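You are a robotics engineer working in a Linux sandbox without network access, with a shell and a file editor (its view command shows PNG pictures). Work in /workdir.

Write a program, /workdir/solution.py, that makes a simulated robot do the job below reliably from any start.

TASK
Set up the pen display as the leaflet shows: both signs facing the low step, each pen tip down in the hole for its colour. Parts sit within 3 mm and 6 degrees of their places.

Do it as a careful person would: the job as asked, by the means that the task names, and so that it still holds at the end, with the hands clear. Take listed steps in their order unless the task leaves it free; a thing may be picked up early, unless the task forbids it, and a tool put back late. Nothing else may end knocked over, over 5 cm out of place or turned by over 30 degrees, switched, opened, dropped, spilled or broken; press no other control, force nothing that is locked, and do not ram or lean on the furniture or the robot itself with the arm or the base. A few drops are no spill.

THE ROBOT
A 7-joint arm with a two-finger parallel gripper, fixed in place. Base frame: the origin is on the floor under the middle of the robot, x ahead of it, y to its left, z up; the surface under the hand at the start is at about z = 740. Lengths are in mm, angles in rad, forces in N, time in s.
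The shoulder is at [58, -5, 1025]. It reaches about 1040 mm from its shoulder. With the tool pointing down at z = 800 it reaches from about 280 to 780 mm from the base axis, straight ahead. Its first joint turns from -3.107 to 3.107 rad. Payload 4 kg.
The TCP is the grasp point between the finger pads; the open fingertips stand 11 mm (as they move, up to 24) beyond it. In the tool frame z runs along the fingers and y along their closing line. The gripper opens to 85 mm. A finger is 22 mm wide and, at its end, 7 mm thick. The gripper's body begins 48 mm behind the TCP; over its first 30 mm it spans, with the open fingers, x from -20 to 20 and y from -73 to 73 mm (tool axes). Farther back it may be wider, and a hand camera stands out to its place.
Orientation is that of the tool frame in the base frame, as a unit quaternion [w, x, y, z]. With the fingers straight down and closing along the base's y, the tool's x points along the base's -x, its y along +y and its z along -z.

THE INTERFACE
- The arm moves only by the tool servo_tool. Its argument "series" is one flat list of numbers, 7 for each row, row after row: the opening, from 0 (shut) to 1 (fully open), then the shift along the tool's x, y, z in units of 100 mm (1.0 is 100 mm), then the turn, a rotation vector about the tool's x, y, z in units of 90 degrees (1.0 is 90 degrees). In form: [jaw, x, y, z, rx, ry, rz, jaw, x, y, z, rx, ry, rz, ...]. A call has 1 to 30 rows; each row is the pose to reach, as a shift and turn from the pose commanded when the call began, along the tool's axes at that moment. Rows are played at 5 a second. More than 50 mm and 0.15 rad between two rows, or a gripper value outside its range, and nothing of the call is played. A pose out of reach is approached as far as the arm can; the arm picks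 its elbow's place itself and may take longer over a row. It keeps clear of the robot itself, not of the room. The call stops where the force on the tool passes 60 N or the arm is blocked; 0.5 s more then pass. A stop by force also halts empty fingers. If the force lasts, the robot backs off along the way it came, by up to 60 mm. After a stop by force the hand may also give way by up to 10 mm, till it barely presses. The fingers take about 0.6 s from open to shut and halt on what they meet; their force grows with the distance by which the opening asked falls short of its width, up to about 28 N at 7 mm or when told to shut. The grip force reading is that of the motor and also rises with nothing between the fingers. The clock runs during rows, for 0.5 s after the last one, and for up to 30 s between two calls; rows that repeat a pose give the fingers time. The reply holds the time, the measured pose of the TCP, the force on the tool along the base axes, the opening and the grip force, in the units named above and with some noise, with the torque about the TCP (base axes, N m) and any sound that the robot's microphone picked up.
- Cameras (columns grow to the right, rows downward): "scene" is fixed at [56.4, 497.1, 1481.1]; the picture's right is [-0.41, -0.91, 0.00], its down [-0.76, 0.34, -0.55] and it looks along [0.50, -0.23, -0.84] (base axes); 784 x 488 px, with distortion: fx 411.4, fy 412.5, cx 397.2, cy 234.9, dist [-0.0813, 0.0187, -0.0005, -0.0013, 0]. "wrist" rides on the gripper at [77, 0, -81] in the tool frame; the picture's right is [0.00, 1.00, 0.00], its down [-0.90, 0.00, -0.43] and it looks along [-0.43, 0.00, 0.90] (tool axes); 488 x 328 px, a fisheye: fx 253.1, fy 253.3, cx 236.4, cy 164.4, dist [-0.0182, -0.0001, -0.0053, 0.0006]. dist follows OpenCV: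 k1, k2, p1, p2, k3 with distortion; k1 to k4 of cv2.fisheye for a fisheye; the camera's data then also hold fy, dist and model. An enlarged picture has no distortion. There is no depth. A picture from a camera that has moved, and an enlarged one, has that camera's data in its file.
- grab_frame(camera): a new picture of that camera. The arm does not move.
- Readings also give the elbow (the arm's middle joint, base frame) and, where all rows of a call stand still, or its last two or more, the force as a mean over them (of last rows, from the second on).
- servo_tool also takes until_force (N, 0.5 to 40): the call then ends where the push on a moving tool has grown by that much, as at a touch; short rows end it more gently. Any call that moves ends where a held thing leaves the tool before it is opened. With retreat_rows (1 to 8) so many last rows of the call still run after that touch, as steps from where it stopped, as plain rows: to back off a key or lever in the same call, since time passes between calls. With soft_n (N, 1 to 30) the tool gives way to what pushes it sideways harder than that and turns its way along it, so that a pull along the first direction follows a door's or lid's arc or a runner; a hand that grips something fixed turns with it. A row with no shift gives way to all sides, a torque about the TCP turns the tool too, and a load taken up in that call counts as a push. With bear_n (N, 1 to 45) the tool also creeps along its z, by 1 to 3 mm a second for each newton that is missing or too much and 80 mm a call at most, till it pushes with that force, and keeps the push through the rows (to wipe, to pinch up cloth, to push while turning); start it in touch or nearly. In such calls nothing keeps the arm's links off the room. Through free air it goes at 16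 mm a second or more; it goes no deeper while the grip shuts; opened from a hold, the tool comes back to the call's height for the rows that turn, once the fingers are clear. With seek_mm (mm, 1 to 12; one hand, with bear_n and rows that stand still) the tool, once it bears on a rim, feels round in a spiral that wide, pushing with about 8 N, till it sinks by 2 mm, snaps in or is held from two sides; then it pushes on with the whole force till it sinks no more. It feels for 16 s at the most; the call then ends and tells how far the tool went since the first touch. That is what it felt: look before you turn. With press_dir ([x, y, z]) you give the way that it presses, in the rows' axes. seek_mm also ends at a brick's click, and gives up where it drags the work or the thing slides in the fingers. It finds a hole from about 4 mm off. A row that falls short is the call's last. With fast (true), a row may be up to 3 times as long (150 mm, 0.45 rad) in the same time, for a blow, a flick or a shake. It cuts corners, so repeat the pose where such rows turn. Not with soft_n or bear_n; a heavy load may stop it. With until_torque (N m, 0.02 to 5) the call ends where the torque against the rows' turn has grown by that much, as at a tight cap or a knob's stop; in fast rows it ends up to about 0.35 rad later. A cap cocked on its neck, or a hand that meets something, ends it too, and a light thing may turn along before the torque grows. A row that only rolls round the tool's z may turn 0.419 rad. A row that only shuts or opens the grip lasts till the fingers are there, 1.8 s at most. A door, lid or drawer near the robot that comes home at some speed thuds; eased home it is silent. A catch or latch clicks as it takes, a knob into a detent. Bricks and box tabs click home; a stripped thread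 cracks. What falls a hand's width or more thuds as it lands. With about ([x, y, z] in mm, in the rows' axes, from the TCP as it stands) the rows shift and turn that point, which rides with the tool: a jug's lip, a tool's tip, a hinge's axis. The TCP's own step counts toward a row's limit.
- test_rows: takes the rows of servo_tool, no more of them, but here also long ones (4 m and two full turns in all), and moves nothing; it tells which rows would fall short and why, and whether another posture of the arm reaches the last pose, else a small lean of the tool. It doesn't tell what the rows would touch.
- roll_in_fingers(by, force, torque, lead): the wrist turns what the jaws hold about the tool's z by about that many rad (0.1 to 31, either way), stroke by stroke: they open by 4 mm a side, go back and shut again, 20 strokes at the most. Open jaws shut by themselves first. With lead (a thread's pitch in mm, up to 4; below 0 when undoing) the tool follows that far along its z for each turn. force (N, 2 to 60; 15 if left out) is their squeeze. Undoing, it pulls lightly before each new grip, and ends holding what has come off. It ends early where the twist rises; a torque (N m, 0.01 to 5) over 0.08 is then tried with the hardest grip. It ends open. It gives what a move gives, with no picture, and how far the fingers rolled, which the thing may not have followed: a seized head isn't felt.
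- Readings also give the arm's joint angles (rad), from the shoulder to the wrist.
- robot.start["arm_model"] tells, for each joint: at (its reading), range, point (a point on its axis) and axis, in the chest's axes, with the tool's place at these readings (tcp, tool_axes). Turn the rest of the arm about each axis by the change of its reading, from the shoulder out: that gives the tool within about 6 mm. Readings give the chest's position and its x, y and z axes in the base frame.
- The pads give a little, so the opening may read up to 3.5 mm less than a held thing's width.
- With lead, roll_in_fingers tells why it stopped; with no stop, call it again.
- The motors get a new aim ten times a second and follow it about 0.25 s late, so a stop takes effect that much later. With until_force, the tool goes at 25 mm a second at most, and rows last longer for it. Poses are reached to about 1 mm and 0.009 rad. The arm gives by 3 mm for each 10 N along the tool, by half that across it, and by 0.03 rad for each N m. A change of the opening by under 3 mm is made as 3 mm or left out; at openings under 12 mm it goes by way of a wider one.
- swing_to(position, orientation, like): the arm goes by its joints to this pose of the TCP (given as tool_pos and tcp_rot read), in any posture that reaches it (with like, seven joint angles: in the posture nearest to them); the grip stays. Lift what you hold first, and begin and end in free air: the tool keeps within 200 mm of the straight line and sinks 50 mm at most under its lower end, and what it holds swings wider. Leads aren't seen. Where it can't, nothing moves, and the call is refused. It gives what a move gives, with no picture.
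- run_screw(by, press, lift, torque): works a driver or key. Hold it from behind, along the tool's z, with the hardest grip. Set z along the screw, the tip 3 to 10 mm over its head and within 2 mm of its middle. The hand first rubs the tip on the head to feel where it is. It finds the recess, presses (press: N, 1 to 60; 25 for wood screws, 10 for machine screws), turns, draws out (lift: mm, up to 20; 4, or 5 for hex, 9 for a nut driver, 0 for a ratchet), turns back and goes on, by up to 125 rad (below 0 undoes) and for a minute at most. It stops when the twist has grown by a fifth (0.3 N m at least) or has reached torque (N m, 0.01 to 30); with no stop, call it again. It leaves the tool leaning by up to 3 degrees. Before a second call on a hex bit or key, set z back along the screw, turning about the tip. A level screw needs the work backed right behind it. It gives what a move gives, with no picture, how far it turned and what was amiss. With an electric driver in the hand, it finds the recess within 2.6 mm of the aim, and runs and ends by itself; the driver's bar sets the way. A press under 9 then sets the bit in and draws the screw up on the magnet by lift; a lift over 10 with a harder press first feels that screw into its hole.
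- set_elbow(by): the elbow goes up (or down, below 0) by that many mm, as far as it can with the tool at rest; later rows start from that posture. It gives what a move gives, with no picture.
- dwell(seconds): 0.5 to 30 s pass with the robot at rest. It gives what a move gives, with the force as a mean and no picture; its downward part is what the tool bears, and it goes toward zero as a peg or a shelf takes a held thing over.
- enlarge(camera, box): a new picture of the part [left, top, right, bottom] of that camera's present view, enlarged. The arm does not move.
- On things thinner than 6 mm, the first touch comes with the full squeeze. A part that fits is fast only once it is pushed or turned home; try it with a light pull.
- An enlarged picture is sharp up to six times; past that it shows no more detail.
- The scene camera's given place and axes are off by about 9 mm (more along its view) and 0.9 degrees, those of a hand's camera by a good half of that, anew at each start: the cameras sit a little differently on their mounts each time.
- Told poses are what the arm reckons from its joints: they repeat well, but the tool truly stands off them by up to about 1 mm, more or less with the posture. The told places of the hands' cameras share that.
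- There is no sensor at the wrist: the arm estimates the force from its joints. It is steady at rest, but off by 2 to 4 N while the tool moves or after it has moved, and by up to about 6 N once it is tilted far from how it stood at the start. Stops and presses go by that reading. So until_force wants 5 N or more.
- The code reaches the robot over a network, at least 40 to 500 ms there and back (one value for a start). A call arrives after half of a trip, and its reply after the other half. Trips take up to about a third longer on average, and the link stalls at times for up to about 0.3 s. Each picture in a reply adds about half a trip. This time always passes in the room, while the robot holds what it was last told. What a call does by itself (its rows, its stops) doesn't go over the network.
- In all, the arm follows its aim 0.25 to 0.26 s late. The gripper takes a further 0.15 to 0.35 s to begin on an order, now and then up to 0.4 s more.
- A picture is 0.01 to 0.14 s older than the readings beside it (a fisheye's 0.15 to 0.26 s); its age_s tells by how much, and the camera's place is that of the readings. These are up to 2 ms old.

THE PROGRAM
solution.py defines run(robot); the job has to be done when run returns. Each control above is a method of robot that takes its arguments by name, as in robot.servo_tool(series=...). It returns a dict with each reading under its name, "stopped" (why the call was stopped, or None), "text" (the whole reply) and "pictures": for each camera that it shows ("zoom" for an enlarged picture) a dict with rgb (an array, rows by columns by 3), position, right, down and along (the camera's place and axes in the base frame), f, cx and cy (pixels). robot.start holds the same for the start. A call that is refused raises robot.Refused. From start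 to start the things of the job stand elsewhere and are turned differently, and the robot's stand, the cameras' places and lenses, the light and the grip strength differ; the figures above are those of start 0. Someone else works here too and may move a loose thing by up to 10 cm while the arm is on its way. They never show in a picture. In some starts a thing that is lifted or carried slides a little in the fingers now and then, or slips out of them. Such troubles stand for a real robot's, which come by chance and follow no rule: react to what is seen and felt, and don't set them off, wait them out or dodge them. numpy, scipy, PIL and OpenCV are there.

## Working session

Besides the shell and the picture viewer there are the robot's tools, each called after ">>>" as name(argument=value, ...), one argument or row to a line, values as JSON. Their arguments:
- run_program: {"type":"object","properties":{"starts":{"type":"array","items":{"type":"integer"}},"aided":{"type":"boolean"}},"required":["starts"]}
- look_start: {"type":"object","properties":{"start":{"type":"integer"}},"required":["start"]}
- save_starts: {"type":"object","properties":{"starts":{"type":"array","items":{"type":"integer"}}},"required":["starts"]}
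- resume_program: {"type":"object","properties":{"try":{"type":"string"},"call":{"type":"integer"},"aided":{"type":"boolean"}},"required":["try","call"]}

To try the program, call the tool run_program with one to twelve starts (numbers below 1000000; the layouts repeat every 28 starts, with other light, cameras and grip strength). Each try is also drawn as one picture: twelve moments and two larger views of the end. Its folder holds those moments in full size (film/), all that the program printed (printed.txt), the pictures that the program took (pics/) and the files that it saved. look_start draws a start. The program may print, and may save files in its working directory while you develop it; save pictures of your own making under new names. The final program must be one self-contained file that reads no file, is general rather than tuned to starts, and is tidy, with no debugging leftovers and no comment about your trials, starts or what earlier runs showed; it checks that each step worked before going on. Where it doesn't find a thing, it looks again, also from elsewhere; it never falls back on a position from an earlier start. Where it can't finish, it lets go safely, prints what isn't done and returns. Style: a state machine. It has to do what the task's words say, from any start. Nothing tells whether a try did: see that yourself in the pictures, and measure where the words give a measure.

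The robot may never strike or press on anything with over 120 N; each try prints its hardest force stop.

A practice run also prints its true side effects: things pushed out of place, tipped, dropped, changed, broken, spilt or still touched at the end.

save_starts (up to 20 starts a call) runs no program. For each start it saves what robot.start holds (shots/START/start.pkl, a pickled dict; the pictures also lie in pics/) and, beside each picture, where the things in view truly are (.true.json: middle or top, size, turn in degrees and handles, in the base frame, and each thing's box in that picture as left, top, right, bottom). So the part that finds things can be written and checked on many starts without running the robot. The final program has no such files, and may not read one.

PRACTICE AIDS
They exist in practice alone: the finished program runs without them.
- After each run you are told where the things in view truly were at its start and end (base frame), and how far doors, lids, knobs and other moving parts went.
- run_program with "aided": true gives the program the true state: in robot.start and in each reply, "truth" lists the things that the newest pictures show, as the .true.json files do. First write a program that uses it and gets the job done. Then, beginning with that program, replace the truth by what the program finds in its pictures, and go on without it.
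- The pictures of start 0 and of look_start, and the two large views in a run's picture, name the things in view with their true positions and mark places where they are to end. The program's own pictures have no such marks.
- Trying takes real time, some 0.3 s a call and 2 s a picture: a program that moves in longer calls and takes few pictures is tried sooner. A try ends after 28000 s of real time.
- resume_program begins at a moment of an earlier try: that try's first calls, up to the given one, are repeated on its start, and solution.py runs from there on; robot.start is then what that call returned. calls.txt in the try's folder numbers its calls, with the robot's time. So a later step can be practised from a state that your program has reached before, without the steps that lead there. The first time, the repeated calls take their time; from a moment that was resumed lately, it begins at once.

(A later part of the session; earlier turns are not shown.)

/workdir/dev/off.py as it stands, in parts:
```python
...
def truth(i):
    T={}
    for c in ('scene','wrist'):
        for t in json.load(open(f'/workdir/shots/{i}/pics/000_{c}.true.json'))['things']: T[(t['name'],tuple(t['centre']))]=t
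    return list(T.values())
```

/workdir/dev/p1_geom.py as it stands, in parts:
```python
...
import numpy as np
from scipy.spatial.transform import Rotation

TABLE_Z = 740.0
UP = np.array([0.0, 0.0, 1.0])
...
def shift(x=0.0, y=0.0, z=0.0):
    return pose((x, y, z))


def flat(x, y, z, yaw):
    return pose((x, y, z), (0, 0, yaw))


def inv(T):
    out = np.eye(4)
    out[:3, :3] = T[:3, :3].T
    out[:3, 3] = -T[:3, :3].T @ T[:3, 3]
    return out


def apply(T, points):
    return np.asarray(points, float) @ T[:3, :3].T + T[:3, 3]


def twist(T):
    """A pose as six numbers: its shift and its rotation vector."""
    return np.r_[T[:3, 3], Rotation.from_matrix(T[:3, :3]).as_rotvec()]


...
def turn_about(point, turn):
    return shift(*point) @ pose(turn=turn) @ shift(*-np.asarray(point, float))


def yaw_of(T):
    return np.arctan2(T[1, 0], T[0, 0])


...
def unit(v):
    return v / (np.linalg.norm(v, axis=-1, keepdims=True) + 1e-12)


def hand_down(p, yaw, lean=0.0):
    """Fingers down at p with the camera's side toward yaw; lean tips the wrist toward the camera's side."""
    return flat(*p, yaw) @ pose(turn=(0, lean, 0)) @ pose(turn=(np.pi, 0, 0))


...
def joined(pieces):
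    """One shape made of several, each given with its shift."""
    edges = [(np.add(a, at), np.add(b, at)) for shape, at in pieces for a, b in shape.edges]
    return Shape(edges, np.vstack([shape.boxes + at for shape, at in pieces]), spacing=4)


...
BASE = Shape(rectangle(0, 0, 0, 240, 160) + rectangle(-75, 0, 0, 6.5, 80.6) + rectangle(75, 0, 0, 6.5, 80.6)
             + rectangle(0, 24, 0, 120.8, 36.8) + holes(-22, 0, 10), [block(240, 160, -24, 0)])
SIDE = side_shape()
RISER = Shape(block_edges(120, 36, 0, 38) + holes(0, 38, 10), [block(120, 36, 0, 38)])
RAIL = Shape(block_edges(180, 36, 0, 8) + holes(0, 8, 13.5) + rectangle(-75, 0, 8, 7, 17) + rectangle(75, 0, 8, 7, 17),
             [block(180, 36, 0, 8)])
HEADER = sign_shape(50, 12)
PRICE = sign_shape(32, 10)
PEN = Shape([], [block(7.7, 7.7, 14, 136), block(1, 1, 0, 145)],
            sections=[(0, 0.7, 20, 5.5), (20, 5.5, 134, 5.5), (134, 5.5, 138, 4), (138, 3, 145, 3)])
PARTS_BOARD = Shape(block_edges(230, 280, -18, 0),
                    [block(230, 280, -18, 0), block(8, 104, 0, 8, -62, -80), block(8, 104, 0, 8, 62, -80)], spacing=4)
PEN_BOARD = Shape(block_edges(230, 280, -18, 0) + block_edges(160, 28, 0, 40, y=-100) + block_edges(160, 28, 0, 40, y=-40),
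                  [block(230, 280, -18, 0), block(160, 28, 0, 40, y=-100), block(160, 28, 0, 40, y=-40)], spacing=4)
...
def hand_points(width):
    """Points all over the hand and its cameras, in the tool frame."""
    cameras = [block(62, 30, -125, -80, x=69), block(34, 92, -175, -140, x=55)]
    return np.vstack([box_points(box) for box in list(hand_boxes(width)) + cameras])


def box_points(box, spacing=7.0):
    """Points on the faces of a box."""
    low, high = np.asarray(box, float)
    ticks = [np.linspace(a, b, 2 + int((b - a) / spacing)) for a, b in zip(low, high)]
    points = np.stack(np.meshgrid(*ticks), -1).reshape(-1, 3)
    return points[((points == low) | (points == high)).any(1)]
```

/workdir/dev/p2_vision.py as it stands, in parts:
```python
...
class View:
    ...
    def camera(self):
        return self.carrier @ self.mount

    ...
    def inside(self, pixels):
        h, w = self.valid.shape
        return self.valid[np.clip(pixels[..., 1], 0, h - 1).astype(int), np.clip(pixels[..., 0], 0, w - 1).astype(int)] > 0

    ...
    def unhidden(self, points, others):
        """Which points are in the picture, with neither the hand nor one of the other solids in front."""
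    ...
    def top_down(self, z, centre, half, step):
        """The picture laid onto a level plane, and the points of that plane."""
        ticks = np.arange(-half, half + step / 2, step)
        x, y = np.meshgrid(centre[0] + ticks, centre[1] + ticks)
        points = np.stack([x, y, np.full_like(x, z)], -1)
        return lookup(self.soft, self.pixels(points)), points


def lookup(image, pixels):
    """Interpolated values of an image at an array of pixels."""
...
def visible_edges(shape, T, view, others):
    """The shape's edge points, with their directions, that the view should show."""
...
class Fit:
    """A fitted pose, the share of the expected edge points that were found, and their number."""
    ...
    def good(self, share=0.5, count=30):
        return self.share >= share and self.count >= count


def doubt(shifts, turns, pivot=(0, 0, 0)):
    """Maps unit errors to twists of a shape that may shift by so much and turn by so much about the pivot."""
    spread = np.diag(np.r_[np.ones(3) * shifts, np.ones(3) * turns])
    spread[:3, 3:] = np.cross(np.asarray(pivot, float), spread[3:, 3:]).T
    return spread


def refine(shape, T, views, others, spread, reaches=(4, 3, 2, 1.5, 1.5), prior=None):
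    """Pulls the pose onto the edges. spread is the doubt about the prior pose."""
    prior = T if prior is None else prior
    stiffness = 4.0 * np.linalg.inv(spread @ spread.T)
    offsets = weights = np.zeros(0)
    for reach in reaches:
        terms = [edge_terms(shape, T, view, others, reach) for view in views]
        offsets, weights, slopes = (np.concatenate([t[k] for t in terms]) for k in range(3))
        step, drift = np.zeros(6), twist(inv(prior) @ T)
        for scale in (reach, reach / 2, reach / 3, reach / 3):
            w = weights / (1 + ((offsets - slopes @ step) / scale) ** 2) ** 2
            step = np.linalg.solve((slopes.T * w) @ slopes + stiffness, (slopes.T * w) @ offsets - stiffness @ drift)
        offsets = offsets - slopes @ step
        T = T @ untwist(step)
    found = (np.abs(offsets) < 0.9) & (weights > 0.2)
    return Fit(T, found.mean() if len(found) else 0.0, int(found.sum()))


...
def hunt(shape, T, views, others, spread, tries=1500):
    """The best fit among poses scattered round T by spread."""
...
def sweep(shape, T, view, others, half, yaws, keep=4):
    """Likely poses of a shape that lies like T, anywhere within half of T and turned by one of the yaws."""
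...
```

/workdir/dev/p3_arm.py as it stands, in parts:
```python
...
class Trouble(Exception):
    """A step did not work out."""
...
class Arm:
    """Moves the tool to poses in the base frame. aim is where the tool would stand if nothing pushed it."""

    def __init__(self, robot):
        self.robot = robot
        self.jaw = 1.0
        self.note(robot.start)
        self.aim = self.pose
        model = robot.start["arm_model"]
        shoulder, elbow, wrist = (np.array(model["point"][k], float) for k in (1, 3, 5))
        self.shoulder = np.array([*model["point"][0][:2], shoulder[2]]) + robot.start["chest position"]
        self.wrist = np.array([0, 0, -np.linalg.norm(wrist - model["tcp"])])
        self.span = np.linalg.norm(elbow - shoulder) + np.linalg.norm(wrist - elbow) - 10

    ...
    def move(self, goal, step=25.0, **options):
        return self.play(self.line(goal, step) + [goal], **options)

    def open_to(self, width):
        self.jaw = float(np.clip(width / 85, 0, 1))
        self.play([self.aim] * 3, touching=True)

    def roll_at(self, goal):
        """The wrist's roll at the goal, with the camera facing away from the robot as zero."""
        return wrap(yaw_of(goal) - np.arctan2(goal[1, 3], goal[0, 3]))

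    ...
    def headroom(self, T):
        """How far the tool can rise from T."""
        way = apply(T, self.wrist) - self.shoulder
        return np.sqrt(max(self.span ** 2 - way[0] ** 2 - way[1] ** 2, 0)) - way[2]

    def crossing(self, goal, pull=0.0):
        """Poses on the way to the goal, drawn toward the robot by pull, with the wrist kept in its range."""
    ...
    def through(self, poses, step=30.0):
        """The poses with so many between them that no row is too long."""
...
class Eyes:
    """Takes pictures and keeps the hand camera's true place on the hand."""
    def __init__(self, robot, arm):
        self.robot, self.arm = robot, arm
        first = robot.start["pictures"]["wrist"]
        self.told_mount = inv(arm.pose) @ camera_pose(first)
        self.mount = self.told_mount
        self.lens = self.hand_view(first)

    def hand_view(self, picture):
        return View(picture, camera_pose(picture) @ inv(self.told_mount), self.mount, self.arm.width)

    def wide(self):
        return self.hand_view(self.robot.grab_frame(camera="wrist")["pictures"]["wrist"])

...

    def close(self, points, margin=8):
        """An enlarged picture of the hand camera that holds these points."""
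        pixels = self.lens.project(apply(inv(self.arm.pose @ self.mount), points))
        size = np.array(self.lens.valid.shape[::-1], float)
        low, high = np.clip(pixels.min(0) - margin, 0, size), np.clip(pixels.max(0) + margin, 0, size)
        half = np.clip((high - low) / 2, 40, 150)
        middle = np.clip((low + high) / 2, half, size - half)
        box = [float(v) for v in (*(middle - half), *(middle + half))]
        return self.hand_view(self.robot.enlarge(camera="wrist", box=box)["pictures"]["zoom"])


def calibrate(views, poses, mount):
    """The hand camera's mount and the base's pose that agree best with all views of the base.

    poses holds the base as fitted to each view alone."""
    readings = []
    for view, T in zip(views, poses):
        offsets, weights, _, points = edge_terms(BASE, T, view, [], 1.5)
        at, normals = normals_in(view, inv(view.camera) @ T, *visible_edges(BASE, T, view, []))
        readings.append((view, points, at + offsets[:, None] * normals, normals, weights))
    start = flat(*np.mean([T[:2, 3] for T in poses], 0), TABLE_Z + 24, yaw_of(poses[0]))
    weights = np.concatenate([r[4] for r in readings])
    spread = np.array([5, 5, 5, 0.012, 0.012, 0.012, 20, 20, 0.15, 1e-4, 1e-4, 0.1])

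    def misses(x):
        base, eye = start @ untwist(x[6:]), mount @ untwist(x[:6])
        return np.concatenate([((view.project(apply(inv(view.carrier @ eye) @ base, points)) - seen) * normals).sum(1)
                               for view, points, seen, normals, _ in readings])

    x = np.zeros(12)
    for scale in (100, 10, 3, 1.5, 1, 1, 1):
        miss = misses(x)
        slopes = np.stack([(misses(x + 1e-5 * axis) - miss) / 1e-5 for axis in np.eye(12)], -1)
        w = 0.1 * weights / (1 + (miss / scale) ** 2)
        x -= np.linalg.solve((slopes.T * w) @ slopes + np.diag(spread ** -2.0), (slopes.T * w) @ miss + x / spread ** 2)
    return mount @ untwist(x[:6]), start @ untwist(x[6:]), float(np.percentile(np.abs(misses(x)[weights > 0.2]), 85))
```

View /workdir/dev/a.png

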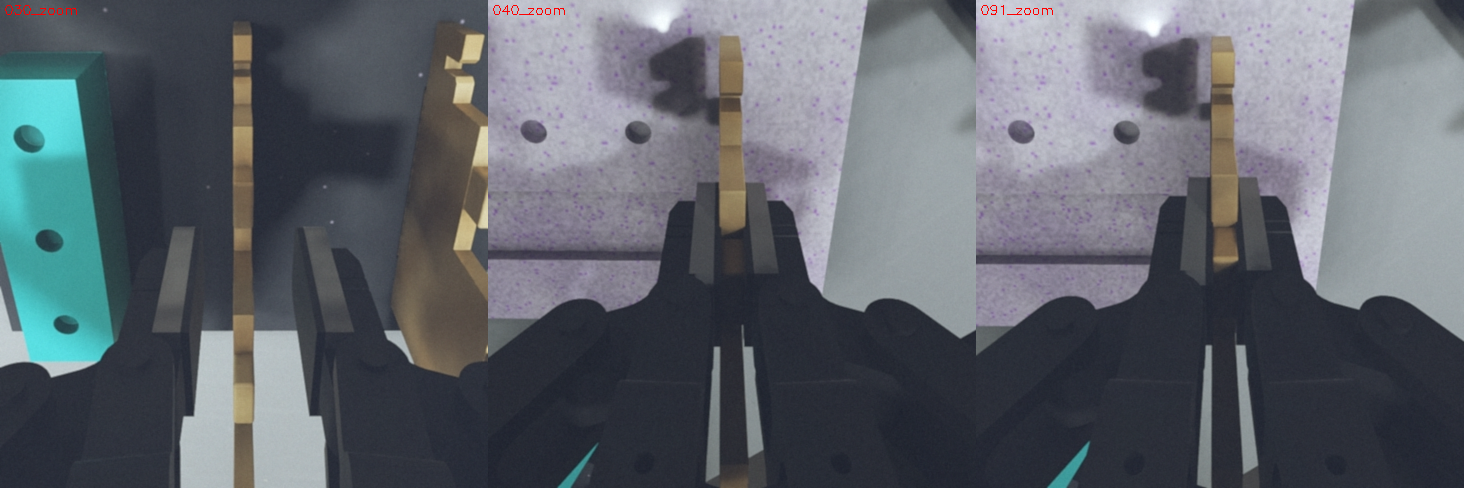

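```bash
cd /workdir/dev; cp -r /workdir/dev /workdir/dev_bak1; python3 - <<'E'
import re
s=open('p2_vision.py').read()
old=s[s.index('def doubt('):s.index('def refine(')]
new='''def doubt(shifts, turns, frame=np.eye(4)):
    """Maps unit errors to twists of a shape that may shift and turn by so much along and about the frame's axes."""
    axes, spread = frame[:3, :3], np.zeros((6, 6))
    spread[:3, :3], spread[3:, 3:] = axes * shifts, axes * turns
    spread[:3, 3:] = np.cross(frame[:3, 3], spread[3:, 3:].T).T
    return spread


'''
s=s.replace(old,new)
open('p2_vision.py','w').write(s)

s=open('p3_arm.py').read()
s=s.replace('''    """Moves the tool to poses in the base frame. aim is where the tool would stand if nothing pushed it."""
''','''    """Moves the tool to poses in the base frame. T is where it stands, aim where it would if nothing pushed it."""

    known = True
''')
s=s.replace('self.pose','self.T').replace('arm.pose','arm.T')
old=s[s.index('    def close(self'):s.index('def calibrate(')]
new='''    def close(self, shape, T, others, margin=10):
        """An enlarged picture of the hand camera that holds what it can see of the shape."""
        self.lens.carrier, self.lens.mount, self.lens.width = self.arm.T, self.mount, self.arm.width
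        points, _ = visible_edges(shape, T, self.lens, others)
        if not len(points):
            return self.wide()
        pixels = self.lens.pixels(apply(T, points))
        size = np.array(self.lens.valid.shape[::-1], float)
        low, high = np.clip(pixels.min(0) - margin, 0, size), np.clip(pixels.max(0) + margin, 0, size)
        half = np.clip((high - low) / 2, 45, 160)
        middle = np.clip((low + high) / 2, half, size - half)
        box = [float(v) for v in (*(middle - half), *(middle + half))]
        return self.hand_view(self.robot.enlarge(camera="wrist", box=box)["pictures"]["zoom"])


'''
s=s.replace(old,new)
open('p3_arm.py','w').write(s)
E
cat > p4_world.py <<'E'

# ---------------------------------------------------------------- the things on the table

class Thing:
    """Something with a shape. Its pose is local, in the frame of the holder that it rests on, if it has one."""

    def __init__(self, name, shape, holder=None, local=None):
        self.name, self.shape, self.holder, self.local = name, shape, holder, local

    @property
    def known(self):
        return self.local is not None and (self.holder is None or self.holder.known)

    @property
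    def T(self):
        return self.local if self.holder is None else self.holder.T @ self.local

    def set(self, T):
        self.local = T if self.holder is None else inv(self.holder.T) @ T

    def rest_on(self, holder, T):
        self.holder = holder
        self.set(T)


class Holder(Thing):
    """The base or a board: it lies level on the table, with its top at this height."""

    def __init__(self, name, shape, height):
        super().__init__(name, shape)
        self.height = height

    def set(self, T):
        self.local = flat(T[0, 3], T[1, 3], np.clip(T[2, 3], self.height - 1.5, self.height + 1.5), yaw_of(T))


class Part(Thing):
    """A piece of the display. seat is its place on the base, slot the one that it is known to have on its holder."""

    def __init__(self, name, kind, holder, slot, seat, hue=None):
        super().__init__(name, kind.shape, holder, None if slot is None else shift(*slot))
        self.kind, self.slot, self.seat, self.hue = kind, slot, shift(*seat), hue
        self.done = False
        self.tries = 0


class Kind:
    """How a sort of part is handled.

    grasps are tool poses in the part's frame, best first; width is the part's size between the fingers, opening
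    the gap for taking it and parting the gap for letting go; clear is how far it must rise to be free of its
    board, sink how far it goes down from the first touch to its seat; play is the doubt about it in its slot;
    spins are the turns about its upright axis that leave it looking the same."""

    def __init__(self, shape, grasps, width, opening, parting, clear, sink, play, spins=(0.0,)):
        self.shape, self.grasps, self.width, self.opening, self.parting = shape, grasps, width, opening, parting
        self.clear, self.sink, self.play, self.spins = clear, sink, play, spins
        self.points = np.vstack([box_points(box) for box in shape.boxes])


def both_ends(x, z, lean=0.0):
    """A grasp across a long part with the camera toward either end."""
    return [flat(0, 0, 0, yaw) @ hand_down((x, 0, z), 0, lean) for yaw in (0, np.pi)]


def sign_grasps(z):
    return both_ends(10, z) + both_ends(25, z, 0.2) + both_ends(35, z - 2, 0.4) + both_ends(45, z - 3, 0.55)


HALF_TURNS, QUARTER_TURNS = np.arange(2) * np.pi, np.arange(4) * np.pi / 2
SIDES = Kind(SIDE, [hand_down((0, -22, 50), -np.pi / 2), hand_down((0, -22, 66), -np.pi / 2),
                    hand_down((0, 6, 70), -np.pi / 2, 0.35)],
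             width=6, opening=22, parting=20, clear=22, sink=14, play=doubt([1.5, 1.5, 0.7], [0.004, 0.012, 0.01]))
RISERS = Kind(RISER, both_ends(-8, 42), width=36, opening=52, parting=44, clear=12, sink=6,
              play=doubt([2, 2, 1], [0.01, 0.01, 0.02]), spins=HALF_TURNS)
RAILS = Kind(RAIL, both_ends(-6, 19), width=36, opening=46, parting=44, clear=12, sink=12,
             play=doubt([2, 2, 0.7], [0.005, 0.005, 0.02]), spins=HALF_TURNS)
PRICES = Kind(PRICE, sign_grasps(44), width=4, opening=20, parting=9, clear=16, sink=22,
              play=doubt([1.5, 1.5, 0.7], [0.03, 0.003, 0.008]))
HEADERS = Kind(HEADER, sign_grasps(52), width=4, opening=20, parting=18, clear=16, sink=24, play=PRICES.play)
PENS = Kind(PEN, [hand_down((0, 0, 134), yaw) for yaw in QUARTER_TURNS], width=11, opening=28, parting=19, clear=48,
            sink=64, play=doubt([1.5, 1.5, 1], [0.015, 0.015, 0.001]), spins=QUARTER_TURNS)

PEN_SOCKETS = [(x, y, 0) for y in (-100, -40) for x in (-60, 0, 60)]
RISER_HUE = 182

# The leaflet's pens, back row first, with their hue in degrees and their seats.
PEN_SEATS = [("green", 135, (-40, 24, 24)), ("blue", 215, (0, 24, 24)), ("purple", 270, (40, 24, 24)),
             ("red", 355, (-40, -22, -8)), ("gold", 42, (0, -22, -8)), ("pink", 328, (40, -22, -8))]


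class World:
    """What is known of the table's things. The parts are listed in the leaflet's order."""

    def __init__(self, hand):
        self.hand = hand
        self.base = Holder("base", BASE, TABLE_Z + 24)
        self.parts_board = Holder("parts board", PARTS_BOARD, TABLE_Z + 18)
        self.pen_board = Holder("pen board", PEN_BOARD, TABLE_Z + 18)
        self.holders = [self.base, self.parts_board, self.pen_board]
        self.riser = Part("riser", RISERS, None, None, (0, 24, -6), RISER_HUE)
        self.signs = [Part("price sign", PRICES, self.pen_board, (0, 40, -8), (0, -54, 4)),
                      Part("header sign", HEADERS, self.pen_board, (0, 105, -8), (0, 57, 166))]
        self.pens = [Part(f"{colour} pen", PENS, self.pen_board, socket, seat, hue)
                     for (colour, hue, seat), socket in zip(PEN_SEATS, PEN_SOCKETS)]
        self.parts = [Part("left side", SIDES, self.parts_board, (0, 55, 0), (-75, 0, 0)),
                      Part("right side", SIDES, self.parts_board, (-75, 55, 0), (75, 0, 0)),
                      self.riser,
                      Part("low rail", RAILS, self.parts_board, (0, -109, 8), (0, -22, 48)),
                      Part("high rail", RAILS, self.parts_board, (0, -52, 8), (0, 24, 80)),
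                      *self.signs, *self.pens]

    def load_of(self, holder):
        """The parts that sit in known slots of the holder."""
        return [part for part in self.parts if part.holder is holder and part.slot is not None]

    def dressed(self, holder):
        """The holder with its load as one shape, and what else may hide it."""
        load = self.load_of(holder)
        shape = joined([(holder.shape, (0, 0, 0))] + [(part.shape, part.slot) for part in load])
        return shape, self.solids(holder, *load)

    def standing(self, *left_out):
        return [t for t in self.holders + self.parts if t.known and t not in left_out and t.holder is not self.hand]

    def solids(self, *left_out):
        """What may hide edges in a picture."""
        things = [t for t in self.holders + self.parts if t.known and t not in left_out]
        return [(t.shape.boxes, t.T, -0.3 if t in self.holders else 2.2 if t.shape is PEN else 0.6) for t in things]

    def gap(self, points, *left_out):
        """The least distance of the points from the table and the things on it, up to 30; below zero inside of one."""
        least = min(30.0, points[:, 2].min() - TABLE_Z)
        for thing in self.standing(*left_out):
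            local = apply(inv(thing.T), points)
            local = local[((local > thing.shape.low - 30) & (local < thing.shape.high + 30)).all(1)]
            if len(local):
                boxes = thing.shape.boxes
                outside = np.maximum(boxes[:, 0] - local[:, None], local[:, None] - boxes[:, 1]).max(2)
                least = min(least, outside.min() - 1.6 * (thing.shape is PEN))
        return least

    def lift_needed(self, points, margin=25.0):
        """How far the points must rise to pass over everything."""
        lift = TABLE_Z + 75 - points[:, 2].min()
        for thing in self.standing():
            level = flat(*thing.T[:3, 3], yaw_of(thing.T))
            local = apply(inv(level), points)
            corners = apply(inv(level) @ thing.T, thing.shape.corners()).reshape(-1, 8, 3)
            for low, high in zip(corners.min(1), corners.max(1)):
                over = ((local[:, :2] > low[:2] - margin) & (local[:, :2] < high[:2] + margin)).all(1)
                if over.any():
                    lift = max(lift, high[2] + 18 - local[over, 2].min())
        return lift
E
cat > p5_look.py <<'E'

# ---------------------------------------------------------------- finding things

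ROUGH = doubt([5, 5, 8], [0.015, 0.015, 0.05])
ON_TABLE = doubt([2, 2, 0.6], [0.002, 0.002, 0.012])
ASKEW = doubt([4, 4, 4], [0.1, 0.1, 0.06])


def best_fit(fits):
    return max(fits, key=lambda fit: fit.share ** 2 * np.sqrt(fit.count), default=Fit(np.eye(4), 0.0, 0))


def search_level(outline, shape, centre, half, views, others, spread):
    """Fits of a shape that stands level within half of centre. Its outline, the same both ways round, leads."""
    return [refine(shape, T @ flat(0, 0, 0, flip), [view], others, spread)
            for view in views for T in sweep(outline, shift(*centre), view, others, half, np.arange(0, np.pi, 0.05), 6)
            for flip in HALF_TURNS[:1 if shape is RISER or shape is RAIL else 2]]


def hue_saturation_value(rgb):
    hsv = cv2.cvtColor(np.asarray(rgb, np.float32).reshape(-1, 1, 3) / 255, cv2.COLOR_RGB2HSV)
    return np.moveaxis(hsv.reshape(np.shape(rgb)), -1, 0)


def hue_gap(a, b):
    return np.abs((a - b + 180) % 360 - 180)


def colours_at(points, views, others):
    """The colours that the views show at those of the points that they can see."""
    return np.vstack([lookup(view.rgb, view.pixels(points[view.unhidden(points, others)])) for view in views])


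def hue_share(colours, hue, spread=22.0):
    """How much of these colours has this hue, from 0 to 1."""
    if not len(colours):
        return 0.0
    hues, saturation, value = hue_saturation_value(colours)
    return float(np.mean(np.exp(-(hue_gap(hues, hue) / spread) ** 2) * np.clip(saturation / 0.25, 0, 1) * (value > 0.1)))


def hue_spots(view, hue, z):
    """Where the larger patches of this hue lie, if they are at height z."""
    image, plane = view.top_down(z, view.camera[:2, 3], 600, 4.0)
    hues, saturation, value = hue_saturation_value(image)
    mask = (hue_gap(hues, hue) < 14) & (saturation > 0.25) & (value > 0.2) & view.inside(view.pixels(plane))
    count, labels, stats, _ = cv2.connectedComponentsWithStats(mask.astype(np.uint8))
    largest = sorted(range(1, count), key=lambda k: -stats[k, cv2.CC_STAT_AREA])[:3]
    return [plane[labels == k].mean(0) for k in largest if stats[k, cv2.CC_STAT_AREA] > 40]


def pen_axis(T):
    return apply(T, [(0, 0, z) for z in np.arange(24.0, 144.0, 1.5)])


def print_on(sign, T, view, others):
    """How much the brightness varies over the face of the sign that the view shows."""
    side = np.sign(apply(inv(T), view.camera[:3, 3])[1])
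    x, z = np.meshgrid(np.arange(-65.0, 65.0, 0.7), np.arange(12.0, sign.high[2] - 5, 0.7))
    points = apply(T, np.stack([x, np.full_like(x, 2 * side), z], -1))
    seen = view.unhidden(points.reshape(-1, 3), others).reshape(x.shape)
    grey = lookup(view.soft, view.pixels(points)).mean(2)
    steps = np.abs(grey[:, 3:] - grey[:, :-3])[seen[:, 3:] & seen[:, :-3]]
    return float(steps.mean() / (grey.mean() + 20)) if len(steps) > 300 else np.nan
E
cat > p6_move.py <<'E'

# ---------------------------------------------------------------- moving among the things

class Mover:
    """Chooses poses and ways for the hand that keep clear of the things and within the arm's reach."""

    def __init__(self, arm, world):
        self.arm, self.world = arm, world

    def body(self):
        """Points all over the hand and what it holds, in the tool frame."""
        held = [apply(part.local, part.kind.points) for part in self.world.parts if part.holder is self.arm]
        return np.vstack([hand_points(self.arm.width)[::3]] + held)

    def raised(self, T, height):
        """T raised by height, or by as much of it as the arm reaches."""
        return shift(0, 0, min(height, max(self.arm.headroom(T), 0))) @ T

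    def above(self, T, least, margin):
        """T raised until the hand is over all that stands within margin of it."""
        return self.raised(T, max(least, self.world.lift_needed(apply(T, self.body()), margin)))

    def vantage(self, target, yaw, distance):
        """A pose from which the hand camera has the target in the clear part of its picture."""
        target = np.asarray(target, float)
        axis = unit(np.cross(target - self.arm.shoulder, UP))
        body = self.body()
        for far in distance + 30 * np.arange(8):
            upright = hand_down(target + (far - 81) * UP, yaw) @ shift(0.27 * far - 77)
            leaning = (turn_about(target, axis * lean) @ upright for lean in np.arange(0, 1.0, 0.04))
            T = next((T for T in leaning if self.arm.stretch(T) < -5), upright)
            if self.world.gap(apply(T, body)) > 20:
                break
        return T

    def way_to(self, goal):
        """The poses of the clearest way to the goal: straight if that is free, else over the things between."""
        arm, body = self.arm, self.body()

        def clearance(path):
            reach = max(arm.stretch(T) for T in path) - max(arm.stretch(path[0]), arm.stretch(path[-1]), 0)
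            return min(self.world.gap(apply(T, body)) for T in path) - 2 * max(reach, 0)

        straight = arm.crossing(goal)
        if clearance(straight) >= 30:
            return straight
        best = None
        for pull in (0, 50, 100, 160, 220):
            path = arm.crossing(goal, pull)
            level = max(T[2, 3] + max(self.world.lift_needed(apply(T, body)), 0) for T in path)
            path = [shift(0, 0, min(level - T[2, 3], arm.headroom(T))) @ T for T in path]
            path[0], path[-1] = (self.raised(T, level - T[2, 3]) for T in (arm.aim, goal))
            gap = clearance(path)
            if best is None or gap > best[0] + 1:
                best = gap, path
            if gap >= 15:
                break
        log("  way", round(best[0], 1), "level", round(level), "pull", pull)  #dbg
        return best[1] + [goal]

    def travel(self, goal):
        for _ in range(2):
            self.arm.play(self.arm.through(self.way_to(goal)) + [goal] * 2)
            miss = twist(inv(goal) @ self.arm.T)
            if np.linalg.norm(miss[:3]) < 5 and np.linalg.norm(miss[3:]) < 0.04:
                return
            log("  travel miss", miss, self.arm.reply["stopped"], self.arm.joints)  #dbg
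        raise Trouble("the hand did not get there")

    def choose_grasp(self, part):
        """The grasp, and the part's pose on the base, that leave the hand the most room and reach."""
        arm, world, kind = self.arm, self.world, part.kind
        taking, leaving = hand_points(kind.opening), hand_points(kind.parting)
        options = []
        for rank, grasp in enumerate(kind.grasps):
            pick = part.T @ grasp
            pick_gap = min(world.gap(apply(shift(0, 0, h) @ pick, taking), part) for h in (0, 15, 35, 60))
            for spin in kind.spins:
                seat = part.seat @ flat(0, 0, 0, spin)
                place = world.base.T @ seat @ grasp
                place_gap = min(world.gap(apply(shift(0, 0, h) @ place, leaving), part) for h in (0, 20, 45))
                stretch = max(arm.stretch(shift(0, 0, kind.clear) @ pick), arm.stretch(shift(0, 0, kind.sink + 8) @ place))
                rolls = np.abs([arm.roll_at(pick), arm.roll_at(place), arm.roll_at(pick) - arm.roll_at(place)])
                cost = (0.5 * rank * (len(kind.spins) == 1) + 0.3 * max(stretch + 5, 0) + max(2 - pick_gap, 0)
                        + max(2 - place_gap, 0) + 0.1 * rolls.sum() + 2 * np.maximum(rolls[:2] - 2.7, 0).sum()
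                        + 3 * (seat @ grasp)[1, 0])
                options.append((cost, grasp, seat))
                options[-1] += ((rank, round(spin, 1), round(pick_gap, 1), round(place_gap, 1), round(stretch)),)  #dbg
        log("  grasp", min(options, key=lambda option: option[0])[3])  #dbg
        return min(options, key=lambda option: option[0])[1:3]
E
cat > p7_job.py <<'E'

# ---------------------------------------------------------------- the job

class Job:
    """The state machine. Each state does one step, checks it and returns the next state."""

    def __init__(self, robot):
        self.arm = Arm(robot)
        self.eyes = Eyes(robot, self.arm)
        self.world = World(self.arm)
        self.mover = Mover(self.arm, self.world)
        self.overviews = []
        self.part = self.grasp = self.seat = None
        self.attempts = 0

    def run(self):
        state = self.calibrate
        while state:
            log(f"[{self.arm.reply['t']:.0f}]", state.__name__, self.part.name if self.part else "")  #dbg
            try:
                state = state()
            except Trouble as trouble:
                log("TROUBLE", trouble)  #dbg
                state = None

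    # ---- looking

    def facing(self, target):
        """The yaw that keeps the wrist's present roll over the target."""
        return np.arctan2(target[1], target[0]) + np.clip(self.arm.roll_at(self.arm.T), -2.2, 2.2)

    def go_and_see(self, target, distance, yaw=None):
        self.mover.travel(self.mover.vantage(target, self.facing(target) if yaw is None else yaw, distance))

    def measure_holder(self, holder, spread=ON_TABLE):
        """Fits the holder and its load to a new picture. Tells whether it is where it was thought to be."""
        shape, others = self.world.dressed(holder)
        view = self.eyes.close(shape, holder.T, others)
        fit = hunt(shape, flat(*holder.T[:2, 3], holder.height, yaw_of(holder.T)), [view], others, spread)
        log("  holder", holder.name, twist(inv(holder.T) @ fit.T), round(fit.share, 2), fit.count)  #dbg
        if fit.good(0.6):
            holder.set(fit.T)
        return fit.good(0.6), view

    def measure_part(self, part, *spreads):
        """Fits the part to a new picture, with more doubt only where that fits clearly better."""
        others = self.world.solids(part)
        view = self.eyes.close(part.shape, part.T, others, 18)
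        best = None
        for spread in spreads:
            fit = hunt(part.shape, part.T, [view], others, spread)
            if best is None or fit.share > best.share + 0.08:
                best = fit
            log("  part", twist(inv(part.T) @ fit.T), round(fit.share, 2), fit.count)  #dbg
            if best.good(0.8, 20):
                break
        if best.good(0.5, 20):
            part.set(best.T)
        return best.good(0.5, 20)

    def measure_held(self):
        tool = inv(self.part.local)
        return self.measure_part(self.part, doubt([1.5, 0.5, 1.5], [0.006, 0.02, 0.006], tool),
                                 doubt([5, 0.5, 7], [0.01, 0.12, 0.01], tool))

    def off_seat(self):
        """The part's twist from its seat."""
        return twist(inv(self.world.base.T @ self.seat) @ self.part.T)

    def holding(self):
        return self.part.kind.width - 3.7 < self.arm.width < self.part.kind.width + 2.5

    # ---- states: getting to know the table

    def calibrate(self):
        """Finds the base and, from six sides of it, how the hand camera sits."""
        arm, eyes, base = self.arm, self.eyes, self.world.base
        fit = best_fit(search_level(BASE, BASE, (400, 250, base.height), 500, [eyes.lens], [], ROUGH))
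        if not fit.good(0.65, 60):
            raise Trouble("the base is not in view")
        base.set(fit.T)
        arm.move(self.mover.raised(arm.T, TABLE_Z + 340 - arm.T[2, 3]))
        centre, views, poses = base.T[:3, 3], [], []
        for distance, roll in ((400, 2.1), (400, 0), (400, -2.1), (240, -2.1), (240, 0), (240, 2.1)):
            self.go_and_see(centre, distance, np.arctan2(centre[1], centre[0]) + roll)
            if distance > 300:
                self.overviews.append(eyes.wide())
            views.append(eyes.close(BASE, base.T, []))
            poses.append(hunt(BASE, base.T, views[-1:], [], ROUGH).T)
        eyes.mount, T, residual = calibrate(views, poses, eyes.mount)
        log("  base", twist(T), "residual", residual, twist(inv(eyes.told_mount) @ eyes.mount))  #dbg
        base.set(T)
        for view in self.overviews:
            view.mount = eyes.mount
        return self.find_boards

    def find_boards(self):
        world = self.world
        for board in (world.pen_board, world.parts_board):
            shape, others = world.dressed(board)
            fit = best_fit(search_level(PARTS_BOARD, shape, (*world.base.T[:2, 3], board.height), 500,
                                        self.overviews, others, ON_TABLE))
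            fit = refine(shape, fit.T, self.overviews, others, ON_TABLE)
            log("  board", board.name, twist(fit.T), round(fit.share, 2), fit.count)  #dbg
            if not fit.good(0.6):
                raise Trouble("a board is not in view")
            board.set(fit.T)
        return self.read_pen_board

    def read_pen_board(self):
        """Tells the pens apart by their colours, and the signs' faces by their print."""
        world, board, views = self.world, self.world.pen_board, []
        for side in (1, -1):
            self.go_and_see(apply(board.T, (0, -40 * side, 40)), 330, yaw_of(board.T) + side * np.pi / 2)
            seen, view = self.measure_holder(board)
            if not seen:
                raise Trouble("the pen board is not where it was")
            views.append(view)
        sockets = [pen.slot for pen in world.pens]
        colours = [colours_at(pen_axis(pen.T), views, world.solids(pen)) for pen in world.pens]
        shares = np.array([[hue_share(colour, pen.hue) for colour in colours] for pen in world.pens])
        log(shares)  #dbg
        for pen, k in zip(world.pens, linear_sum_assignment(-shares)[1]):
            pen.slot, pen.local = sockets[k], shift(*sockets[k])
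        for sign in world.signs:
            back, front = (print_on(sign.shape, sign.T, view, world.solids(sign)) for view in views)
            log("  print", back, front)  #dbg
        return self.find_riser

    def find_riser(self):
        world, riser = self.world, self.world.riser
        self.go_and_see(world.parts_board.T[:3, 3], 400)
        self.measure_holder(world.parts_board)
        views, others, fits = [self.eyes.wide()], world.solids(riser), []
        for spot in hue_spots(views[0], riser.hue, TABLE_Z + 45):
            for z in (TABLE_Z + 18, TABLE_Z):
                fits += [refine(RISER, fit.T, views, others, ASKEW)
                         for fit in search_level(RISER, RISER, (*spot[:2], z), 40, views, others, ON_TABLE)]
        fit = best_fit(fits)
        log("  riser", twist(fit.T), round(fit.share, 2), fit.count)  #dbg
        if not fit.good(0.5):
            raise Trouble("the riser is not in view")
        riser.set(fit.T)
        return self.choose

    # ---- states: moving one part

    def choose(self):
        self.part = next((part for part in self.world.parts if not part.done), None)
        return self.approach if self.part else self.park

    def approach(self):
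        """Goes over the part and makes sure that it is there."""
        part = self.part
        self.grasp, self.seat = self.mover.choose_grasp(part)
        self.arm.jaw = part.kind.opening / 85
        self.mover.travel(self.mover.above(part.T @ self.grasp, 50, 60))
        if not self.measure_part(part, part.kind.play, 2.5 * part.kind.play):
            raise Trouble(f"the {part.name} is not where it was")
        return self.take

    def take(self):
        arm, part = self.arm, self.part
        pick = part.T @ self.grasp
        arm.play(arm.through([shift(0, 0, arm.aim[2, 3] - pick[2, 3]) @ pick, self.mover.raised(pick, 28)], 20))
        if not arm.move(pick, step=5, until_force=12):
            raise Trouble("the fingers met something")
        arm.open_to(0)
        log("  grip", arm.width, arm.force, twist(inv(pick) @ arm.T))  #dbg
        if not self.holding():
            raise Trouble("the grasp missed")
        part.rest_on(arm, part.T)
        part.local[1, 3] -= apply(part.local, (0, 0, self.grasp[2, 3]))[1]
        part.slot, self.attempts = None, 0
        arm.move(shift(0, 0, part.kind.clear) @ arm.aim, step=8)
        log("  lifted", arm.width, arm.force, arm.reply["stopped"])  #dbg
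        if not self.holding():
            raise Trouble("it slipped out")
        return self.carry

    def hand_for(self, x, y, z):
        """The tool's pose that puts the held part so far from its seat, along the base's axes."""
        return self.world.base.T @ shift(x, y, z) @ self.seat @ inv(self.part.local)

    def carry(self):
        part = self.part
        self.mover.travel(self.hand_for(0, -8 * (part.kind is RAILS), part.kind.sink + 8))
        if not self.holding():
            raise Trouble("it slipped out")
        return self.insert

    def insert(self):
        """Lines the part up with its seat and lowers it; where it lands on a rim, lifts it for another attempt."""
        arm, part, sink = self.arm, self.part, self.part.kind.sink
        self.attempts += 1
        self.measure_held()
        if not self.measure_holder(self.world.base)[0]:
            raise Trouble("the base is not where it was")
        arm.move(self.hand_for(0, 0, sink + 3), step=6)
        log("  hover", self.off_seat(), arm.force)  #dbg
        arm.move(self.hand_for(0, 0, -1.5), step=4 if part.kind is PENS else 2, until_force=8)
        log("  down ", self.off_seat(), self.world.base.T[:3, :3].T @ arm.force, str(arm.reply["stopped"])[:30])  #dbg
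        self.measure_held()
        off = self.off_seat()
        log("  seen ", off)  #dbg
        if off[2] < (7 if part.kind is PENS else 3) and np.linalg.norm(off[3:]) < 0.05:
            return self.release
        arm.move(shift(0, 0, sink + 8 - off[2]) @ arm.aim, step=6)
        if self.attempts > 6:
            raise Trouble("it does not go in")
        return self.insert

    def release(self):
        arm, part = self.arm, self.part
        arm.open_to(part.kind.parting)
        part.rest_on(self.world.base, self.world.base.T @ self.seat)
        arm.move(self.mover.raised(arm.T, 55), step=12)
        log("  left ", arm.width, arm.force, arm.reply["stopped"])  #dbg
        return self.check

    def check(self):
        part = self.part
        seen = self.measure_part(part, part.kind.play, ASKEW)
        log("  check", seen, self.off_seat())  #dbg
        part.done, part.slot, part.local = True, self.seat[:3, 3], self.seat
        return self.choose

    def park(self):
        self.arm.jaw = 1.0
        self.go_and_see(apply(self.world.base.T, (0, 0, 60)), 380, yaw_of(self.world.base.T) - np.pi / 2)
        self.measure_holder(self.world.base)
        return None


def run(robot):
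    Job(robot).run()
E
cat > dbg.py <<'E'
import time  #dbg
np.set_printoptions(precision=3, suppress=True, linewidth=170)  #dbg
def log(*a):  #dbg
    with open("log.txt", "a") as f: print(*a, file=f)  #dbg
    if a and a[0] == "TROUBLE": print(*a)  #dbg
E
sed -i 's/^from scipy.spatial.transform import Rotation/from scipy.optimize import linear_sum_assignment\nfrom scipy.spatial.transform import Rotation/' p1_geom.py
cat > mk.sh <<'E'
#!/bin/bash
# mk.sh        -> development build (with log lines);  mk.sh final -> clean build
cd /workdir/dev
if [ "$1" = final ]; then cat p[0-9]_*.py | grep -v '#dbg' > ../solution.py
else cat p[0-9]_*.py dbg.py $1 > ../solution.py; fi
python3 -m py_compile ../solution.py
E
./mk.sh; python3 -m pyflakes ../solution.py 2>/dev/null | head
```

```text
(no output)
```

```bash
cd /workdir/dev; cat >> off.py <<'E'
def log(*a): print(*a)
def true_world(i,arm):
    W=World(arm); L=truth(i); T={t['name']:t for t in L}
    for h,n in zip(W.holders,('resin base','stand parts board','pen and sign board')):
        if n not in T: return None
        h.set(flat(*T[n]['centre'][:2],h.height,np.radians(T[n]['yaw'])))
    r=T['riser block']; W.riser.set(flat(*r['centre'][:2],758,np.radians(r['yaw'])))
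    return W
E
cat > t.py <<'E'
from off import *
import off
class R:
    pass
for i in range(28):
    r=R(); r.start=pickle.load(open(f'/workdir/shots/{i}/start.pkl','rb'))
    A=Arm(r); W=true_world(i,A)
    if W is None: print(i,'incomplete'); continue
    M=Mover(A,W); notes=[]
    out=[]
    off.log=lambda *a: out.append(a)
    def go(goal,tag):
        out.clear(); p=M.way_to(goal)
        if out and out[-1][1]<14: notes.append(f'{tag} way{out[-1][1:]}')
        A.T=A.aim=goal; A.joints[6]=A.roll_at(goal)
    t0=time.time()
    for p in W.parts:
        g,s=M.choose_grasp(p); info=out[-1][1]
        if info[0]>1 and p.kind is not PENS or info[2]<2 or (info[3]<2 and p.kind is not PRICES) or info[4]>-5: notes.append(f'{p.name} {tuple(float(x) for x in info)}')
        A.width=p.kind.opening
        go(M.above(p.T@g,50,60),p.name+' appr')
        A.T=A.aim=p.T@g; p.rest_on(A,p.T); A.width=p.kind.width; A.T=A.aim=shift(0,0,p.kind.clear)@A.T
        go(W.base.T@shift(0,-8*(p.kind is RAILS),p.kind.sink+8)@s@inv(p.local),p.name+' carry')
        A.T=A.aim=W.base.T@s@g; p.rest_on(W.base,p.T); A.T=A.aim=M.raised(A.T,55)
    print(i,round(time.time()-t0),notes)
E
python3 t.py
```

```text
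0 incomplete
1 incomplete
2 incomplete
3 incomplete
4 incomplete
5 incomplete
6 incomplete
7 incomplete
8 incomplete
9 6 ['price sign (0.0, 0.0, 1.5, -3.6, -140.0)', 'blue pen (0.0, 4.7, 11.3, 1.5, -167.0)', 'purple pen (0.0, 4.7, 11.3, 1.5, -138.0)', 'gold pen (0.0, 4.7, 30.0, 1.5, -176.0)', 'pink pen (0.0, 4.7, 30.0, 1.5, -148.0)']
10 incomplete
11 4 ['price sign (0.0, 0.0, 1.5, -3.6, -69.0)', 'blue pen (0.0, 4.7, 11.3, 1.5, -154.0)', 'purple pen (0.0, 4.7, 11.3, 1.5, -125.0)', 'gold pen (0.0, 4.7, 30.0, 1.5, -109.0)', 'pink pen (0.0, 4.7, 30.0, 1.5, -80.0)']
12 incomplete
13 incomplete
14 incomplete
15 incomplete
16 incomplete
17 incomplete
18 5 ["right side appr way(np.float64(10.0), 'level', 886, 'pull', 220)", 'price sign (0.0, 0.0, 1.5, -3.6, -153.0)', 'blue pen (1.0, 3.1, 11.3, 1.5, -131.0)', 'purple pen (1.0, 3.1, 30.0, 1.5, -162.0)', 'gold pen (1.0, 3.1, 11.3, 1.5, -124.0)', 'pink pen (1.0, 3.1, 30.0, 1.5, -154.0)']
19 incomplete
20 incomplete
21 incomplete
22 incomplete
23 incomplete
24 incomplete
25 incomplete
26 incomplete
27 incomplete
```

```bash
cd /workdir/dev; python3 - <<'E'
s=open('off.py').read()
s=s[:s.index('def true_world')]+'''def true_world(i,arm):
    W=World(arm); L=truth(i); T={t['name']:t for t in L}
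    P=lambda t,z:flat(*t['centre'][:2],z,np.radians(t['yaw']))
    W.base.set(P(T['resin base'],764))
    if 'stand parts board' in T: W.parts_board.set(P(T['stand parts board'],758))
    else:
        S=[t for t in L if t['name']=='stepped side']; c=np.mean([t['centre'] for t in S],0)
        W.parts_board.set(flat(*c[:2],758,np.radians(S[0]['yaw']))@shift(37.5*(len(S)>1),-56,0))
    if 'pen and sign board' in T: W.pen_board.set(P(T['pen and sign board'],758))
    elif 'header sign' in T: W.pen_board.set(P(T['header sign'],758)@shift(0,-105,0))
    else: return None
    W.riser.set(P(T['riser block'],758))
    return W
'''
open('off.py','w').write(s)
s=open('t.py').read()
s=s.replace("info[2]<2 or (info[3]<2 and","info[2]<1 or (info[3]<1 and").replace("way{out[-1][1:]}","way {float(out[-1][1])} {out[-1][3]}")
open('t.py','w').write(s)
E
python3 t.py
```

```text
0 5 []
1 10 ['left side (0.0, 0.0, 15.0, 26.2, -2.0)', 'right side (2.0, 0.0, 30.0, 30.0, -58.0)', 'right side appr way 8.0 987', 'header sign (3.0, 0.0, 18.5, 30.0, 37.0)', 'header sign appr way 4.5 995', 'header sign carry way -2.6 1023', 'green pen (1.0, 3.1, 11.3, 3.0, -3.0)', 'green pen appr way 0.5 1021', 'green pen carry way 3.9 1132', 'red pen (1.0, 3.1, 11.3, 17.0, -2.0)', 'red pen carry way 13.0 1132']
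2 6 ['left side (2.0, 0.0, 15.0, 30.0, -34.0)', 'right side (2.0, 0.0, 30.0, 30.0, 20.0)', 'right side appr way 2.6 993', 'right side carry way 8.0 899']
3 4 []
4 5 []
5 5 []
6 4 []
7 4 []
8 5 []
9 6 []
10 5 ['right side (2.0, 0.0, 30.0, 30.0, -34.0)']
11 4 []
12 4 []
13 5 ['header sign (5.0, 0.0, 15.8, 26.1, -10.0)']
14 4 ['left side (2.0, 0.0, 15.0, 30.0, -36.0)', 'right side (2.0, 0.0, 30.0, 30.0, -8.0)']
15 5 ['right side (2.0, 0.0, 30.0, 30.0, -22.0)']
16 4 []
17 4 []
18 4 ['right side appr way 10.0 886']
19 5 []
20 5 []
21 5 []
22 5 []
23 5 ['header sign (3.0, 0.0, 18.5, 30.0, -15.0)']
24 4 []
25 5 []
26 5 []
27 4 []
```

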